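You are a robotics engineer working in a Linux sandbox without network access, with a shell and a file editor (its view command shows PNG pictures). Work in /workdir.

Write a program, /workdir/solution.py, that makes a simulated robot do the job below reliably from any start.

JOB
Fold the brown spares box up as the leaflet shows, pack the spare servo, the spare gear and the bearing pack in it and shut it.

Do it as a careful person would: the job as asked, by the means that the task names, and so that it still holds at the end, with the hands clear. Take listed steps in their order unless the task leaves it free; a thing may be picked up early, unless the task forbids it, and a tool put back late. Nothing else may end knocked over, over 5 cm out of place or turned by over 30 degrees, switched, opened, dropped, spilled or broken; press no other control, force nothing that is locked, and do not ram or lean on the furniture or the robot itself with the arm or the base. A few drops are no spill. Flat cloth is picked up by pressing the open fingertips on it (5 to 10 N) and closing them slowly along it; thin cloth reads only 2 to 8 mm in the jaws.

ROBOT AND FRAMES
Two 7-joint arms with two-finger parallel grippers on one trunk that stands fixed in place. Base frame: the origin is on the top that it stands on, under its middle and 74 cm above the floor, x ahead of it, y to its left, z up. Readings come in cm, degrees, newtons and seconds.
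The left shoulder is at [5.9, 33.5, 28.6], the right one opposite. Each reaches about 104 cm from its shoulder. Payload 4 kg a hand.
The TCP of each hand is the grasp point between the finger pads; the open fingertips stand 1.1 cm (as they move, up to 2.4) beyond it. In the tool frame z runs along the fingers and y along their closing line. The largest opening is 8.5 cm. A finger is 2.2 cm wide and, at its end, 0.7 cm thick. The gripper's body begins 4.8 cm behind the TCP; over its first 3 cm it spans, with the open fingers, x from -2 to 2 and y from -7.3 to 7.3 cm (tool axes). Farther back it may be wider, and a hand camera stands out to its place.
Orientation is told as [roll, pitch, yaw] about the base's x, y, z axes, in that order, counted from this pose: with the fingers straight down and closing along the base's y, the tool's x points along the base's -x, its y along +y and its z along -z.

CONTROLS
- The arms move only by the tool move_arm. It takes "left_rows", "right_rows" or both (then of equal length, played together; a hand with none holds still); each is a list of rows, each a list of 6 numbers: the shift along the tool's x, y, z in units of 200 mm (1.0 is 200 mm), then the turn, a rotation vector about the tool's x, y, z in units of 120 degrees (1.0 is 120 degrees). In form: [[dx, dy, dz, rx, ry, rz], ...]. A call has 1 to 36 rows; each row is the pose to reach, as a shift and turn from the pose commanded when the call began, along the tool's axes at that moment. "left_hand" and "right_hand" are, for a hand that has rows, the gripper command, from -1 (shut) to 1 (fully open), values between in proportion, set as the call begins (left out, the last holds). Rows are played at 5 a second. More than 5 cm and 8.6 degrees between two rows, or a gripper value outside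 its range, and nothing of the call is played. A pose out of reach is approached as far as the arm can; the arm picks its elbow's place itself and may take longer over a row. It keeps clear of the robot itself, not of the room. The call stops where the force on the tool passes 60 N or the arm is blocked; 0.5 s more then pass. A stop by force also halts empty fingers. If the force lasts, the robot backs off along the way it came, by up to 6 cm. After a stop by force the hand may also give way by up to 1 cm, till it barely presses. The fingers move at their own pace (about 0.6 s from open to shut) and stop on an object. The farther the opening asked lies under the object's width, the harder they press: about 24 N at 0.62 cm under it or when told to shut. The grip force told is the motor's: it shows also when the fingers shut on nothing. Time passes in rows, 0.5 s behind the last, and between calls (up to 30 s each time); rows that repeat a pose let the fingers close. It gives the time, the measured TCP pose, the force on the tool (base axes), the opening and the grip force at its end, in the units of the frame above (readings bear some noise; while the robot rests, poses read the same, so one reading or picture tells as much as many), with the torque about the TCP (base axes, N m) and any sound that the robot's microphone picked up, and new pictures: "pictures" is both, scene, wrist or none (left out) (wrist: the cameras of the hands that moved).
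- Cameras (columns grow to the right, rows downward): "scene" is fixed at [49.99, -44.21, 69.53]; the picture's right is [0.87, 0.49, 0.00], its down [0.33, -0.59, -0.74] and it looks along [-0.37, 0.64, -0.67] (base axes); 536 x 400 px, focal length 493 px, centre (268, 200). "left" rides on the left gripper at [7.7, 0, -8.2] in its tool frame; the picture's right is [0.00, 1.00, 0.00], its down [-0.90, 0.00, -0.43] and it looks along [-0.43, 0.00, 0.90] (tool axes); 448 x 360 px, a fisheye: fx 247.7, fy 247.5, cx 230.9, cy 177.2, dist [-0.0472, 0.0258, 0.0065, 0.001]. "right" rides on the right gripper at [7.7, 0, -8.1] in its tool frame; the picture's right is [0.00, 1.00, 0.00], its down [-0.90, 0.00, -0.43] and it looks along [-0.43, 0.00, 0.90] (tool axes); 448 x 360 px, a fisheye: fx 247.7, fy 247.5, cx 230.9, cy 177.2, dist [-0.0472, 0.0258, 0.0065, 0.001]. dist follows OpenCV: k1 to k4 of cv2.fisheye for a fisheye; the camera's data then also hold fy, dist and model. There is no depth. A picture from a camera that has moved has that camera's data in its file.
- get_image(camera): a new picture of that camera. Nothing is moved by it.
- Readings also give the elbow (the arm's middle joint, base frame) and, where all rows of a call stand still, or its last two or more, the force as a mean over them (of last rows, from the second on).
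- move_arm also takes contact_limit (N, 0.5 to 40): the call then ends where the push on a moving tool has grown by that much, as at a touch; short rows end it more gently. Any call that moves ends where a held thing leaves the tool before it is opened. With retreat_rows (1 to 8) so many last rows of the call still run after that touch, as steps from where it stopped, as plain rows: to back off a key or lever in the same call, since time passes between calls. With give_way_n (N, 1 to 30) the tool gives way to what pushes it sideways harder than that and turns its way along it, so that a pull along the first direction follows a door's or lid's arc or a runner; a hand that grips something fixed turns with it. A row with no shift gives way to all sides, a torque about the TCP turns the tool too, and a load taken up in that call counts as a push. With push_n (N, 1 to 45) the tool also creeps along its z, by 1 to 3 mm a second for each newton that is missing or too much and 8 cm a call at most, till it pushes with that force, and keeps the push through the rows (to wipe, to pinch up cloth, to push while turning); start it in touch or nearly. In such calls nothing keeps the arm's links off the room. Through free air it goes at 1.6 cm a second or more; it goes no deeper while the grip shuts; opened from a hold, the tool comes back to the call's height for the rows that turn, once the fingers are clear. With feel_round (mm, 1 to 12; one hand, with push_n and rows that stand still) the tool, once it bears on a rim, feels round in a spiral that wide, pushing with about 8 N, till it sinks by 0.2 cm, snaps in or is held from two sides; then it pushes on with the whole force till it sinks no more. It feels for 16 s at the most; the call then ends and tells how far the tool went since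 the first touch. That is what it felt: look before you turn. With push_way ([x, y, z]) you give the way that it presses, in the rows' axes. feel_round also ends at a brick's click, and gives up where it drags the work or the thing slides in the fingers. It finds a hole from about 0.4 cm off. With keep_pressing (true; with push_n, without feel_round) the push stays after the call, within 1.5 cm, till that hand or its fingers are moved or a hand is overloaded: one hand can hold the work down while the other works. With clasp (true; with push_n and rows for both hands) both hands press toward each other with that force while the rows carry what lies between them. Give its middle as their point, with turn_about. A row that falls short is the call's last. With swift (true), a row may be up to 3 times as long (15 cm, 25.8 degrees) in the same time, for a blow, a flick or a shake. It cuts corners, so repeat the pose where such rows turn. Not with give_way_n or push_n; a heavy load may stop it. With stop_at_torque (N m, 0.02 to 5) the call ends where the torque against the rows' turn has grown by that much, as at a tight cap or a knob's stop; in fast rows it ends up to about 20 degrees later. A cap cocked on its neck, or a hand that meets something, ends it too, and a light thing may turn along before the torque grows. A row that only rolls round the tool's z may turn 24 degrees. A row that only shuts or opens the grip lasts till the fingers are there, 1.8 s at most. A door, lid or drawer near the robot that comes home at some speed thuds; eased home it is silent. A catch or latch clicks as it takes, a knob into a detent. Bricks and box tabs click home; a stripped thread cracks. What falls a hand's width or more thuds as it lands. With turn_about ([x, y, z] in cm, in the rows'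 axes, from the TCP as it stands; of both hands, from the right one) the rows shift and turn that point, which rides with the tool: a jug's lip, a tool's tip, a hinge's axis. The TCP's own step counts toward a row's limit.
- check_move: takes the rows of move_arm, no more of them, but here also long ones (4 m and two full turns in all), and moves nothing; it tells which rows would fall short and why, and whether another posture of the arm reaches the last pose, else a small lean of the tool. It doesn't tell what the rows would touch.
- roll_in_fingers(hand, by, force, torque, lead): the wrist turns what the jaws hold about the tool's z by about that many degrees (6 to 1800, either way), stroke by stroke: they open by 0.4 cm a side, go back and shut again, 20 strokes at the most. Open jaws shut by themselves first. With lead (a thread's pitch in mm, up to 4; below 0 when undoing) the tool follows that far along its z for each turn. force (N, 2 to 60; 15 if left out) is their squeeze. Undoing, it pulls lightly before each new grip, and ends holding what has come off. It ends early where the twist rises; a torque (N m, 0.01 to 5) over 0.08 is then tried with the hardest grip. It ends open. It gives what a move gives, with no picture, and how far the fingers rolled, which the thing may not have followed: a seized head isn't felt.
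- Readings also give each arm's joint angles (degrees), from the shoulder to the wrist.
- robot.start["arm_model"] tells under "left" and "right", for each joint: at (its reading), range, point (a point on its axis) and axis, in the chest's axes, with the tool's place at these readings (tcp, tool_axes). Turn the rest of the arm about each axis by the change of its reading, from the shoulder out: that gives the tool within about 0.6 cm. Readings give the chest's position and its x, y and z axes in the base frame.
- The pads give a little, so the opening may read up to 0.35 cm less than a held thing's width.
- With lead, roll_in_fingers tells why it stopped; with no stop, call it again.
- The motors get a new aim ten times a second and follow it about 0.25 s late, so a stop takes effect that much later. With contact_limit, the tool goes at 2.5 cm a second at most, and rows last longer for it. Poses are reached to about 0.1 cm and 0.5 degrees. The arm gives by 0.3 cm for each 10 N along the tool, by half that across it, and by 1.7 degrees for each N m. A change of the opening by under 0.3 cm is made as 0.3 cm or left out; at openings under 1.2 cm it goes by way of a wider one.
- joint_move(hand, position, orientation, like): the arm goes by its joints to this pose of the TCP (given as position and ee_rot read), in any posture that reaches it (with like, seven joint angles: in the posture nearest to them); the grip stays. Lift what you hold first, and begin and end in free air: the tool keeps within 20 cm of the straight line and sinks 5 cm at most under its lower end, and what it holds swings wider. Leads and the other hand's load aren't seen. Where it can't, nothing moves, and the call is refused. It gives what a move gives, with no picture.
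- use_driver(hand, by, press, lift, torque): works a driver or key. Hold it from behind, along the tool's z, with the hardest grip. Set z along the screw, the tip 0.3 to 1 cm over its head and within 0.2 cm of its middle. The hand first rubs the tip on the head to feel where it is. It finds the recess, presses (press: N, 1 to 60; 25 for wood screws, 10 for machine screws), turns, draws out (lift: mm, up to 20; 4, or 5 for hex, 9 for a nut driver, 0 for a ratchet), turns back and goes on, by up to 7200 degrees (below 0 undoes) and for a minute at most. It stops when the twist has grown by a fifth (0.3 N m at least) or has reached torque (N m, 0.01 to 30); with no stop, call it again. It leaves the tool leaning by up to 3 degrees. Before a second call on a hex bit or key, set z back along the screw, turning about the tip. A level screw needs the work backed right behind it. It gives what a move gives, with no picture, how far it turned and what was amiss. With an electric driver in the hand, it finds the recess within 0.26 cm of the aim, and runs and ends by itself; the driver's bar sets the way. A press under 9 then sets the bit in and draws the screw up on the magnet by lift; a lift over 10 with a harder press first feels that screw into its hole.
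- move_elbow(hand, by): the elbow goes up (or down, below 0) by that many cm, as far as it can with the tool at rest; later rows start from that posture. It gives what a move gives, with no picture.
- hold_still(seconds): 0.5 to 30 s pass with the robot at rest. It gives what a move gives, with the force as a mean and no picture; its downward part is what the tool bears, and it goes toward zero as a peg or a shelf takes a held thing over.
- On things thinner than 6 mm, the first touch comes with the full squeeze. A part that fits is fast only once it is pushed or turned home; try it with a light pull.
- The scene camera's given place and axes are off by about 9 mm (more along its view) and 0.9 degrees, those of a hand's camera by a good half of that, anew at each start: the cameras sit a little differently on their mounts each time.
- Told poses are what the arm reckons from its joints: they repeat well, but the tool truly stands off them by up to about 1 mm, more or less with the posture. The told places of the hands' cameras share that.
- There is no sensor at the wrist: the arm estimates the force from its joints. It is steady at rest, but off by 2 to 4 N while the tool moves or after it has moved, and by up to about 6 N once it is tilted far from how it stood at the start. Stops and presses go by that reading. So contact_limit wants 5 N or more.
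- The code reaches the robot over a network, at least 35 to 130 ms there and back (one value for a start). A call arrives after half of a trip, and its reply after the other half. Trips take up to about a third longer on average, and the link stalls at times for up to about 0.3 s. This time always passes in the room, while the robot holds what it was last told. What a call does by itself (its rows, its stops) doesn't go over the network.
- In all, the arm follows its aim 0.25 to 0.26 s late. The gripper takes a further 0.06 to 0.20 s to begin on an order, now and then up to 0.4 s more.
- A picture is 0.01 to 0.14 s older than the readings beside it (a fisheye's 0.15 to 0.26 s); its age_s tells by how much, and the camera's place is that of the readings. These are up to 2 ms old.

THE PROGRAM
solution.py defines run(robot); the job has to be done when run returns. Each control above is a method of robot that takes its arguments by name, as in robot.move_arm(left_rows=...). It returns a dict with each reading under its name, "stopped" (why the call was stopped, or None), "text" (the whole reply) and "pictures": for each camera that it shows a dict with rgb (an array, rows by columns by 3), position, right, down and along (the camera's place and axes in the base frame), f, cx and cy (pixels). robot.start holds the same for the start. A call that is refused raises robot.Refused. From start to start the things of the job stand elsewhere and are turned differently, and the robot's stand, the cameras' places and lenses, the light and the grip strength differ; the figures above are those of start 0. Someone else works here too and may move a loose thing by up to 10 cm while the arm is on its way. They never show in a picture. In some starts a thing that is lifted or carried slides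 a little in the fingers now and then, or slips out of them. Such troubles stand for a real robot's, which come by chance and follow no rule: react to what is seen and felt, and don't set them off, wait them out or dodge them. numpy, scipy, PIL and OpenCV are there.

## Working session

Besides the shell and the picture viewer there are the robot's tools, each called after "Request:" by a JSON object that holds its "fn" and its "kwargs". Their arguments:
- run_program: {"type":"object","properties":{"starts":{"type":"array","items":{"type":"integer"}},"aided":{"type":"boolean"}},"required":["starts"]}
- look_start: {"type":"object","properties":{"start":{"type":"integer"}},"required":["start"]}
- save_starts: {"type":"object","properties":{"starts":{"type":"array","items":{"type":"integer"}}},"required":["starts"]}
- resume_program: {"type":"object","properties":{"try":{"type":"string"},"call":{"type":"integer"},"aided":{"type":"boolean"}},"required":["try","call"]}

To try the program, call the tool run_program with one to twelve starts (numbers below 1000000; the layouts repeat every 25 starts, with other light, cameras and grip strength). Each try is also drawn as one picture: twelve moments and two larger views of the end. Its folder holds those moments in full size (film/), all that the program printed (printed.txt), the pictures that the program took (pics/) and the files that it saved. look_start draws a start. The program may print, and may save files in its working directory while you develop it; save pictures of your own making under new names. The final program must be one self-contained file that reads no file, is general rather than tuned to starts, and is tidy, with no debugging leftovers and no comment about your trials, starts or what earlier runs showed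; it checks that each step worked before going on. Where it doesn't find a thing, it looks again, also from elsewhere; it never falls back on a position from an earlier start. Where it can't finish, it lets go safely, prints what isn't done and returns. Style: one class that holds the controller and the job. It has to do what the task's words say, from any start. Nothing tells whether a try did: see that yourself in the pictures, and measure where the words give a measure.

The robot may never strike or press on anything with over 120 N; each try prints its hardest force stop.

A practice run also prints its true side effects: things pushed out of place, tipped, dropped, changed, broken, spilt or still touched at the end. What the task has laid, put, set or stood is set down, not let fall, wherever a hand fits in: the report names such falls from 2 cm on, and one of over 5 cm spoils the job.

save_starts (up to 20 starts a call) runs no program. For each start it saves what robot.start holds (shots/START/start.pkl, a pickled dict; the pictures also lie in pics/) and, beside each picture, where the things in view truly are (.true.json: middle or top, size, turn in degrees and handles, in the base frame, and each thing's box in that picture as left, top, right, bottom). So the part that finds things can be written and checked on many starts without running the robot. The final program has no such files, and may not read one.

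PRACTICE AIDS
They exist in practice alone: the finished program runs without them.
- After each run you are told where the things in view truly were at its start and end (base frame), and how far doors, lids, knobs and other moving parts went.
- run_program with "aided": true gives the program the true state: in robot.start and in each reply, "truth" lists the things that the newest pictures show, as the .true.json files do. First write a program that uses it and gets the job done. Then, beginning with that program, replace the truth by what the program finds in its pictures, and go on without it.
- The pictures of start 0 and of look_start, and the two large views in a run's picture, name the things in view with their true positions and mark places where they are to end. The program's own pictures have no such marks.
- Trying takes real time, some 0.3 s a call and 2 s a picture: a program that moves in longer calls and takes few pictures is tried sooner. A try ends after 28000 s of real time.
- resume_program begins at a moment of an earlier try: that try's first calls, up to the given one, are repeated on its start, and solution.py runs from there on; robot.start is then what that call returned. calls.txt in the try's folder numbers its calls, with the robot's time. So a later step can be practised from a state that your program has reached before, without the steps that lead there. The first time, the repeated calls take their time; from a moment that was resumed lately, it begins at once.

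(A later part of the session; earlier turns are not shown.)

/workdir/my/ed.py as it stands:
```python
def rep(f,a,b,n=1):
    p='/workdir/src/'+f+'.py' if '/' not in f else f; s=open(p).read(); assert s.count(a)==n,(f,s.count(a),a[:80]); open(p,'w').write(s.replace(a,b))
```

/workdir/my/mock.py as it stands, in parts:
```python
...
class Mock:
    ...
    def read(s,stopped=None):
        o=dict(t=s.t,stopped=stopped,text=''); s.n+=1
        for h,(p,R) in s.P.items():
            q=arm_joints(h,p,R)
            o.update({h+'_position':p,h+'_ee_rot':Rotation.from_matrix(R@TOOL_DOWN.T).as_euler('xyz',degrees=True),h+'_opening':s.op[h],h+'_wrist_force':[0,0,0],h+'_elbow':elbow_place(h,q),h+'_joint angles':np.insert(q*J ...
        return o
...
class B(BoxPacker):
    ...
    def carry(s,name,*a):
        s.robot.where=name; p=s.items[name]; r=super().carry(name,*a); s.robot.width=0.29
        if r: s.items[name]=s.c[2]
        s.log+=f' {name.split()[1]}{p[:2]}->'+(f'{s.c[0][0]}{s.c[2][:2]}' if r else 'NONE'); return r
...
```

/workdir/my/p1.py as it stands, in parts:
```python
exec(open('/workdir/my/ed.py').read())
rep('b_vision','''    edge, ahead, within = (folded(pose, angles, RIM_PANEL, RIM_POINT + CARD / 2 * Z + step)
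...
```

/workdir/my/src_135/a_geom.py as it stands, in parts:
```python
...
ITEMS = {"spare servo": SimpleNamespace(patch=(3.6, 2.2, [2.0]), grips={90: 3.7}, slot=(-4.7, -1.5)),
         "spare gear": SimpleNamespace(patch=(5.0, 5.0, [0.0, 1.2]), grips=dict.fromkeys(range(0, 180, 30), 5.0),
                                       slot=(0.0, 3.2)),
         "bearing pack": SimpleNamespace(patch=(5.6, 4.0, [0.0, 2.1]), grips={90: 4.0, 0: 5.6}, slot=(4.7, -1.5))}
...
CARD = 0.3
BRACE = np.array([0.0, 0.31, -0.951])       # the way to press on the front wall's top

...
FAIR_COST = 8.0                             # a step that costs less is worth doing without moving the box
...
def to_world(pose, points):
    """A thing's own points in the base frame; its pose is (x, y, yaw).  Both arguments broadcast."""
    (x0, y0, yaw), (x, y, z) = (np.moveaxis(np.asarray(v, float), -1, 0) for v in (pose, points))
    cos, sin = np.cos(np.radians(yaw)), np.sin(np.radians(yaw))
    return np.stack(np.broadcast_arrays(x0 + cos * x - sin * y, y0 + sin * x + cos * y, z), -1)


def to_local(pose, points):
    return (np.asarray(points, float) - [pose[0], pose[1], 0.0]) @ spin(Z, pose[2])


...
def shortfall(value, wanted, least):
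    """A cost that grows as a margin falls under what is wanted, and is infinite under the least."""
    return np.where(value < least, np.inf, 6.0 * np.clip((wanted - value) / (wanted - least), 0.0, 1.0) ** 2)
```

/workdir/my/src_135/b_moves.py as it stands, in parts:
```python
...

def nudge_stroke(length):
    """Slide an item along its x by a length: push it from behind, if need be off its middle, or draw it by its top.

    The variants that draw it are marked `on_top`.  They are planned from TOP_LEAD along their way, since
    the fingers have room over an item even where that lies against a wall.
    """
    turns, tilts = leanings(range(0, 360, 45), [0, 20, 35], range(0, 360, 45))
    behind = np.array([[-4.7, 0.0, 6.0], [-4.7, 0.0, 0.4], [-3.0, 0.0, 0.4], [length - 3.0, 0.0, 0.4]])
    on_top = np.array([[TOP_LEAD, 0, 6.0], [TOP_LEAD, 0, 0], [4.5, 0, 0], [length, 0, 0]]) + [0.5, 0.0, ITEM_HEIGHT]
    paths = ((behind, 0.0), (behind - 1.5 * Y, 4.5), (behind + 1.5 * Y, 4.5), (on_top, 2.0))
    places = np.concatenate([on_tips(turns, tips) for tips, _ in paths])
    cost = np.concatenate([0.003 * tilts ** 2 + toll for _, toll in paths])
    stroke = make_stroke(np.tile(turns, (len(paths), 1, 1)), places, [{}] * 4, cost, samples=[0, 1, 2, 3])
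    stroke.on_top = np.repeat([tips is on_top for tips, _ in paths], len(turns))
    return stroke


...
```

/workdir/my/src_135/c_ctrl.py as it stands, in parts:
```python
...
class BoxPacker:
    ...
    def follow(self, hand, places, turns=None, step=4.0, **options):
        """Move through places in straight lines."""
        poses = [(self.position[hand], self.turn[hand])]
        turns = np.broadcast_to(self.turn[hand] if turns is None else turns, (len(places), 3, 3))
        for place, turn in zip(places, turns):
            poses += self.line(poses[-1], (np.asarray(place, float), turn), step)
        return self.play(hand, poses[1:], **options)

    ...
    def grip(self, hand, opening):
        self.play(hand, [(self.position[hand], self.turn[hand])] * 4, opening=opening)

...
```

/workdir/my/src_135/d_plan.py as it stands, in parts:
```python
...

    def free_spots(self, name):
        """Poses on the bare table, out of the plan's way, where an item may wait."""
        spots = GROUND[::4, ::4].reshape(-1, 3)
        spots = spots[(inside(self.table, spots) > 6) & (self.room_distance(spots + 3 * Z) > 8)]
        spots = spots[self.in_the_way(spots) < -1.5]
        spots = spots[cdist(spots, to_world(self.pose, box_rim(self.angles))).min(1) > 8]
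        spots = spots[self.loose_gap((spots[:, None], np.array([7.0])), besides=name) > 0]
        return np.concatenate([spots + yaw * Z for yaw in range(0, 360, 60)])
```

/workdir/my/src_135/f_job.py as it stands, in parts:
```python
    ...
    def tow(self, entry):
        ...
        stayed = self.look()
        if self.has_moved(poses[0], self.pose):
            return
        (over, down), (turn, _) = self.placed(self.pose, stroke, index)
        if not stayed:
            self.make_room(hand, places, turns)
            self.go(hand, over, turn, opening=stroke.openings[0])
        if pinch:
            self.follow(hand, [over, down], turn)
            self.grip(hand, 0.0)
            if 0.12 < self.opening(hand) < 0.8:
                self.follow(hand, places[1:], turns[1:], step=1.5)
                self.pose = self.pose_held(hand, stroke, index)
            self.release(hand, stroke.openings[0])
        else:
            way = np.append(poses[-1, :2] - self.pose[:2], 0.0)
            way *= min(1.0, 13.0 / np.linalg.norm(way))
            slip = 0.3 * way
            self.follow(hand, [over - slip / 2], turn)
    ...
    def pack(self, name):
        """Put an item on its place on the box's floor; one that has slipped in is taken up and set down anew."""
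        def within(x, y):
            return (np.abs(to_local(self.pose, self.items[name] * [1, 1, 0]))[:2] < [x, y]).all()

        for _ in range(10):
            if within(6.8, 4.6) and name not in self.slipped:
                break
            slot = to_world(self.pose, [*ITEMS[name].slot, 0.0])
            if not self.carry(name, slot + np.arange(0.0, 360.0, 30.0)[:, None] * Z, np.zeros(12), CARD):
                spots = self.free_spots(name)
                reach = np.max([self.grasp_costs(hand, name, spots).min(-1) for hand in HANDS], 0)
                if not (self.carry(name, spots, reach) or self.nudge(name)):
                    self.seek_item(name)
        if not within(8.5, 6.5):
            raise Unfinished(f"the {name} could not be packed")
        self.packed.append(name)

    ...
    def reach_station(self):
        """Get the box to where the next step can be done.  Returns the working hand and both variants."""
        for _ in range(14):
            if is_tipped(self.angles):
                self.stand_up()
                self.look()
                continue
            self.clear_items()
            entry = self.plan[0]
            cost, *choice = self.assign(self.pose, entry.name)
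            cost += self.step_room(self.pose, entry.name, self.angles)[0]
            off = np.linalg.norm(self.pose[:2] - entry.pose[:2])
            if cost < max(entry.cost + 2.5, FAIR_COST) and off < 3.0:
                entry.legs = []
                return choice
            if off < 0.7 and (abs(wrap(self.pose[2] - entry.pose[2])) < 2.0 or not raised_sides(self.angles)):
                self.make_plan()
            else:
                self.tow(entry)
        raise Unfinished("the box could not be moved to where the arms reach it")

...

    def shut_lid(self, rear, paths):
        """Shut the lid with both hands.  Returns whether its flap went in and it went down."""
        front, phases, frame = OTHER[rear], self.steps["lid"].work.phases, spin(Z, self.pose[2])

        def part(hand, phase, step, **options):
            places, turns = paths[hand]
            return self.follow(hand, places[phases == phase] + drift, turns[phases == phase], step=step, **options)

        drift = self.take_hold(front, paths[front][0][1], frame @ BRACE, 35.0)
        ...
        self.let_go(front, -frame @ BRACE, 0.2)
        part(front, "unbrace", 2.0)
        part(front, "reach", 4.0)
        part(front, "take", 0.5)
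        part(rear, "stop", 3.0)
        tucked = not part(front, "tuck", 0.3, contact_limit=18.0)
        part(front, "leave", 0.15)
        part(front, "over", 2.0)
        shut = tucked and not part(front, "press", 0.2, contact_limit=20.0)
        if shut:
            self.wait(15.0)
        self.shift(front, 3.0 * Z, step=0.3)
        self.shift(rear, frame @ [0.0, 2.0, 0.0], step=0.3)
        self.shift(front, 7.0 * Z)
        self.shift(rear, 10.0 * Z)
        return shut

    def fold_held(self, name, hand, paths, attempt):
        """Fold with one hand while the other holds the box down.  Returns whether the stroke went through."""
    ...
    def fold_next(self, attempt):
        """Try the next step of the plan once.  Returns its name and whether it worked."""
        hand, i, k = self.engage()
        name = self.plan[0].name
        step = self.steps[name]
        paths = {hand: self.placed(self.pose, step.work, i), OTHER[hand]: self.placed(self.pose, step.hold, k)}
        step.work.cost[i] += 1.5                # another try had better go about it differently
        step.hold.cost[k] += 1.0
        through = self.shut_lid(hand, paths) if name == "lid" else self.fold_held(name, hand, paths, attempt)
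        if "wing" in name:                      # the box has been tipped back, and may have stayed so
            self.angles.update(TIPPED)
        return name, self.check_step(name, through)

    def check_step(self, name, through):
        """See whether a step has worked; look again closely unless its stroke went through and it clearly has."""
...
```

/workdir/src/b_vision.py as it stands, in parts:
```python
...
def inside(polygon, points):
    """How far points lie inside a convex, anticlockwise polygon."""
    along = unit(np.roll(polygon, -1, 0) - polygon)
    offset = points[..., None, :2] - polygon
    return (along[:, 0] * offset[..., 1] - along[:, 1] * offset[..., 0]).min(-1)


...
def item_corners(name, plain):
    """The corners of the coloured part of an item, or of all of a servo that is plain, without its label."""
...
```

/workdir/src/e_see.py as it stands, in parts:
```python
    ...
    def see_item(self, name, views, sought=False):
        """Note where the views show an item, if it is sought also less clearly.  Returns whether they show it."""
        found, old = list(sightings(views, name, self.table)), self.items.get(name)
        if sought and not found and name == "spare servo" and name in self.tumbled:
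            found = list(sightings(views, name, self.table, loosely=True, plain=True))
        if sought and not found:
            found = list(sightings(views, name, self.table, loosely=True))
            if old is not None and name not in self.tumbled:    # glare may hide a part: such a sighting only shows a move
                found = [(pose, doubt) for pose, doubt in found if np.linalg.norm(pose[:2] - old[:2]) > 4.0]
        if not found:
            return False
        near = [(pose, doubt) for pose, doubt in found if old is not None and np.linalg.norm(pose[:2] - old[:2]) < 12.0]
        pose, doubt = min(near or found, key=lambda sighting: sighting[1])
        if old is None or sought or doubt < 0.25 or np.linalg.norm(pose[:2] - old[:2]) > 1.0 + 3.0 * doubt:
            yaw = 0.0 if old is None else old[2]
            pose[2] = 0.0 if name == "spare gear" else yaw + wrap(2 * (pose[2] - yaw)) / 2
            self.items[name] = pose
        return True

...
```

```bash
cd /workdir && python - <<'F'
exec(open('/workdir/my/ed.py').read())
rep('a_geom','''BRACE = np.array''','''FREE_FLOOR = np.array([[-8.6, -6.0], [8.6, -6.0], [8.6, 7.2], [-8.6, 7.2]])     # clear of the lid's wings and flap
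BRACE = np.array''')
rep('d_plan','''    def free_spots(self, name):''','''    def floor_room(self, name, poses):
        """By how much an item at each of these poses would lie within the free part of the box's floor."""
        corners = to_world(np.reshape(poses, (-1, 1, 3)), item_corners(name, plain=name == "spare servo"))
        return inside(FREE_FLOOR, to_local(self.pose, corners)).min(-1)

    def free_spots(self, name):''')
rep('f_job','''        """Put an item on its place on the box's floor; one that has slipped in is taken up and set down anew."""
        def within(x, y):
            return (np.abs(to_local(self.pose, self.items[name] * [1, 1, 0]))[:2] < [x, y]).all()

        for _ in range(10):
            if within(6.8, 4.6) and name not in self.slipped:
                break
            slot = to_world(self.pose, [*ITEMS[name].slot, 0.0])
            if not self.carry(name, slot + np.arange(0.0, 360.0, 30.0)[:, None] * Z, np.zeros(12), CARD):
''','''        """Put an item on its place in the box; one that has slipped in or would block the lid is set down anew."""
        yaws = self.pose[2] + np.arange(0.0, 360.0, 30.0)
        goals = to_world(self.pose, [*ITEMS[name].slot, 0.0]) + yaws[:, None] * Z
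        for _ in range(10):
            if self.floor_room(name, self.items[name])[0] > 0.0 and name not in self.slipped:
                break
            if not self.carry(name, goals, shortfall(self.floor_room(name, goals), 1.5, 0.0), CARD):
''')
rep('f_job','''        if not within(8.5, 6.5):
''','''        if self.floor_room(name, self.items[name])[0] < -1.5:
''')
rep('f_job','''            self.follow(hand, [over, down], turn)
            self.grip(hand, 0.0)
''','''            self.follow(hand, [over], turn)
            self.follow(hand, [down], contact_limit=12.0)
            self.grip(hand, 0.0)
''')
rep('f_job','''            if cost < max(entry.cost + 2.5, FAIR_COST) and off < 3.0:
''','''            if cost < np.inf if is_covered(self.angles) else cost < max(entry.cost + 2.5, FAIR_COST) and off < 3.0:
''')
rep('b_moves','''def nudge_stroke(length):''','''def is_covered(angles):
    """Whether the lid hangs over the box, so that no wall can be pinched."""
    return angles.get("back wall", 0.0) + angles.get("lid", 0.0) > 120.0


def nudge_stroke(length):''')
rep('f_job','def shut_lid(self, rear, paths):','def shut_lid(self, rear, paths, attempt):')
rep('f_job','part(front, "press", 0.2, contact_limit=20.0)','part(front, "press", 0.2, contact_limit=38.0 if attempt else 20.0)')
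rep('f_job','''        through = self.shut_lid(hand, paths) if name == "lid" else self.fold_held(name, hand, paths, attempt)
''','''        if name == "lid":                       # a lid that is just ajar is felt better than it is seen
            through = self.shut_lid(hand, paths, attempt)
            return name, self.check_step(name, through) and through
        through = self.fold_held(name, hand, paths, attempt)
''')
rep('e_see','''            if old is not None and name not in self.tumbled:    # glare may hide a part: such a sighting only shows a move
''','''            if old is not None and name not in self.tumbled:    # too vague to tell anything but a move
''')
F
awk 'length>120' src/*.py; sed -n 1,60p my/mock.py; time python my/mock.py 2 14 2>&1 | tail -30
```

```text
import pickle,time,sys,glob,traceback
exec(compile(''.join(open(f).read() for f in sorted(glob.glob('src/*.py'))),'solution.py','exec'))
np.set_printoptions(suppress=True,linewidth=200,precision=0)
ITEM_OK=1; W=pickle.load(open('my/world.pkl','rb'))
class Mock:
    class Refused(Exception): pass
    def __init__(s,n):
        s.start=pickle.load(open(f'shots/{n}/start.pkl','rb')); s.P={}; s.op={h:8.5 for h in HANDS}; s.t=0; s.n=0; s.width=0.29; s.minroom=99
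        for h in HANDS:
            d=(np.array(s.start[h+'_position'])-SHOULDER[h])*[1,1,0]; p=SHOULDER[h]*[1,1,0]+np.clip(np.linalg.norm(d),32,40)*unit(d)+44*Z
            s.P[h]=(p,tool_turn(azimuth_of(d)))
        s.start=s.read()
    def read(s,stopped=None):
        o=dict(t=s.t,stopped=stopped,text=''); s.n+=1
        for h,(p,R) in s.P.items():
            q=arm_joints(h,p,R)
            o.update({h+'_position':p,h+'_ee_rot':Rotation.from_matrix(R@TOOL_DOWN.T).as_euler('xyz',degrees=True),h+'_opening':s.op[h],h+'_wrist_force':[0,0,0],h+'_elbow':elbow_place(h,q),h+'_joint angles':np.insert(q*JOINT_SIGN[h],2,0)})
        return o
    def hold_still(s,seconds): s.t+=seconds; return s.read()
    def move_arm(s,**k):
        h='left' if 'left_rows' in k else 'right'; rows=np.array(k[h+'_rows']); p,R=s.P[h]; assert 1<=len(rows)<=36
        d=np.diff(np.vstack([np.zeros(6),rows]),axis=0); assert np.linalg.norm(d[:,:3],axis=1).max()*20<=5.0
        rot=Rotation.from_rotvec(np.vstack([np.zeros(3),rows[:,3:]*120]),degrees=True); assert np.degrees((rot[:-1].inv()*rot[1:]).magnitude().max())<8.6
        if h+'_hand' in k: s.op[h]=max((k[h+'_hand']+1)*4.25,s.width)
        st=None
        if k.get('contact_limit',99)<6: rows=rows[:max(1,len(rows)*8//18)]; st='as was asked'
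        P=p+20*rows[:,:3]@R.T; RR=R@rot[1:len(rows)+1].as_matrix(); q=arm_joints(h,P,RR); B=arm_balls(h,P,RR,s.op[h])
        o=OTHER[h]; g=ball_gap(B,arm_balls(o,*s.P[o],s.op[o])).min(); j=joint_room(q).min(); r=s.b.room_gap(B).min()
        if j<-1.5 or g<0.5 or r<0.3: print('   WARN',s.where,h,'joint',round(j),np.minimum(q-JOINT_LOW,JOINT_HIGH-q).min(0).argmin(),'gap',round(g,1),'room',round(r,1),[f.name for f in traceback.extract_stack()[-6:-1]])
        s.P[h]=(P[-1],RR[-1]); s.t+=0.2*len(rows)+0.6; return s.read(st)
class B(BoxPacker):
    def survey(s):
        w=s.w; s.table=w['table']; s.room=room_distances(w['leaflet'],w['walls']); s.pose=w['pose']; s.items={k:v.copy() for k,v in w['items'].items() if np.isfinite(v).all()}; s.items['spare gear'][2]=0
    def shoot(s,c=CAMERAS): s.robot.t+=0.5; return [0]
    def views_of(s,x): return x
    def calibrate(s,v,poses): s.robot.ncal=len(v)
    def see_item(s,*a,**k): return True
    def look(s,step=None,likely=True,shots=None): s.angles={**s.angles,**OUTCOME.get(step,{}),'floor':0.0}; return True
    def fold_next(s,a): s.robot.where=s.plan[0].name; return super().fold_next(a)
    def stand_up(s):
        st=righting_stroke(s.angles); c=np.array([s.reach_costs(h,s.pose,st)[0] for h in HANDS]); s.log+=f' [up {c.min(1).round(1).tolist()} n={np.isfinite(c).sum()}]'; s.robot.where='up'; super().stand_up()
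    def make_plan(s):
        super().make_plan(); last=None; o=''
        for p in s.plan:
            if last is None or (p.pose!=last).any(): o+=' |'
            last=p.pose; o+=' '+''.join(w[0] for w in p.name.split())+f':{p.cost:.0f}'
        s.log+=o
    def park(s,*a): s.parks+=1; super().park(*a)
    def tow(s,g): s.tows+=1; s.robot.where='tow'; super().tow(g)
    def route(s,hand,start,goal,opening):
        load=s.loads[hand]
        t=time.time(); r=super().route(hand,start,goal,opening)
        if r is not None and time.time()-t>2: print('   slow route',round(time.time()-t),len(r))
        if r is None:
            o=''
            for q in (start,goal):
                p,R=arm_pose(hand,q); Bl=arm_balls(hand,p,R,opening)
                o+=f' | p{p} q{q} room {s.room_gap(Bl):.1f} loose {s.loose_gap(Bl,load):.1f} other {ball_gap(Bl,s.standing_balls(OTHER[hand])):.1f}'
            print('   NOROUTE',s.robot.where,hand,load,o,'other at',s.position[OTHER[hand]],[f.name for f in traceback.extract_stack()[-6:-1]],f'{time.time()-t:.0f}s')
            pickle.dump((hand,start,goal,opening,load,s.pose,s.angles,s.items,s.reading,s.w),open(f'my/route_{n}_{s.robot.n}.pkl','wb'))
2 ok t=1170 calls=542 cpu=27 parks=14 tows=8 cal=7  | ls:3 rs:4 lbe:6 lfe:1 rfe:1 | rbe:6 iw:3 fw:3 wt:8 lf:3 bw:4 rlw:6 | llw:4 | l:6 pack[ 16. -24.]->l[26. 42.] servo[16. 43.]->l[ 28. -22.] gear[ 8. 56.]->l[ 27. -28.] pack[26. 42.]->l[ 21. -28.]
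14 ok t=1082 calls=526 cpu=15 parks=15 tows=5 cal=7  | rs:7 ls:4 lfe:4 lbe:6 rfe:4 | rbe:10 iw:5 fw:6 wt:6 lf:3 bw:5 llw:7 | rlw:5 | l:6 servo[48. 51.]->l[58. 62.] gear[25. 58.]->l[46. 74.] servo[58. 62.]->l[25. 31.] gear[46. 74.]->l[30. 36.] pack[  3. -10.]->l[34. 32.]
real	0m49.690s
user	0m46.017s
sys	0m2.797s
```

```bash
cd /workdir && ls src my | head -100 && wc -l src/*.py && cat my/mk.sh
```

```text
my:
after.txt
before.txt
blobs.pkl
cal.pkl
dbg_item.py
dev.py
e1.py
e10.py
e11.py
e12.py
e13.py
e14.py
e15.py
e16.py
e17.py
e18.py
e19.py
e2.py
e20.py
e21.py
e22.py
e23.py
e24.py
e25.py
e26.py
e27.py
e28.py
e29.py
e3.py
e30.py
e31.py
e32.py
e33.py
e34.py
e35.py
e36.py
e37.py
e38.py
e4.py
e5.py
e6.py
e7.py
e8.py
e9.py
ed.py
ev_plain.py
fin.py
g1.py
gains.txt
glare.pkl
hands.png
it0.pkl
it1.pkl
jc.py
jt.py
jv.py
last.sh
lay.py
leafA.png
leafB.png
lg.sh
lib0.py
m.png
m2.png
mk.sh
mock.py
mock_a.txt
mock_b.txt
mont.py
o0.png
o1.png
o1.txt
o2.png
o2.txt
off.py
orthoall.png
p1.py
p2.py
p3.py
route_23_70.pkl
s10.py
s20.py
s21.py
s22.py
s23.py
s24.py
s25.py
scenes.png
scenes2.png
solution_110.py
solution_119.py
src_081
src_093
src_105
src_110
src_116
src_119
src_122
src_126
   324 src/a_geom.py
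   351 src/b_moves.py
   502 src/b_vision.py
   324 src/c_ctrl.py
   188 src/d_plan.py
   166 src/e_see.py
   481 src/f_job.py
    26 src/g_end.py
  2362 total
# usage: mk.sh script [run call]
cd /workdir; cat src/*.py my/dev.py > solution.py
python - "$2" "$3" >> solution.py <<'F'
import sys,pickle,glob,zlib,base64
if sys.argv[1]:
    S=pickle.load(open(glob.glob(f'runs/{sys.argv[1]}*/states.pkl')[0],'rb')); n=int(sys.argv[2])
    print('STATE =',(n,base64.b64encode(zlib.compress(S[n]))))
else: print('STATE = None')
F
cat my/$1.py >> solution.py; python -m py_compile solution.py
```

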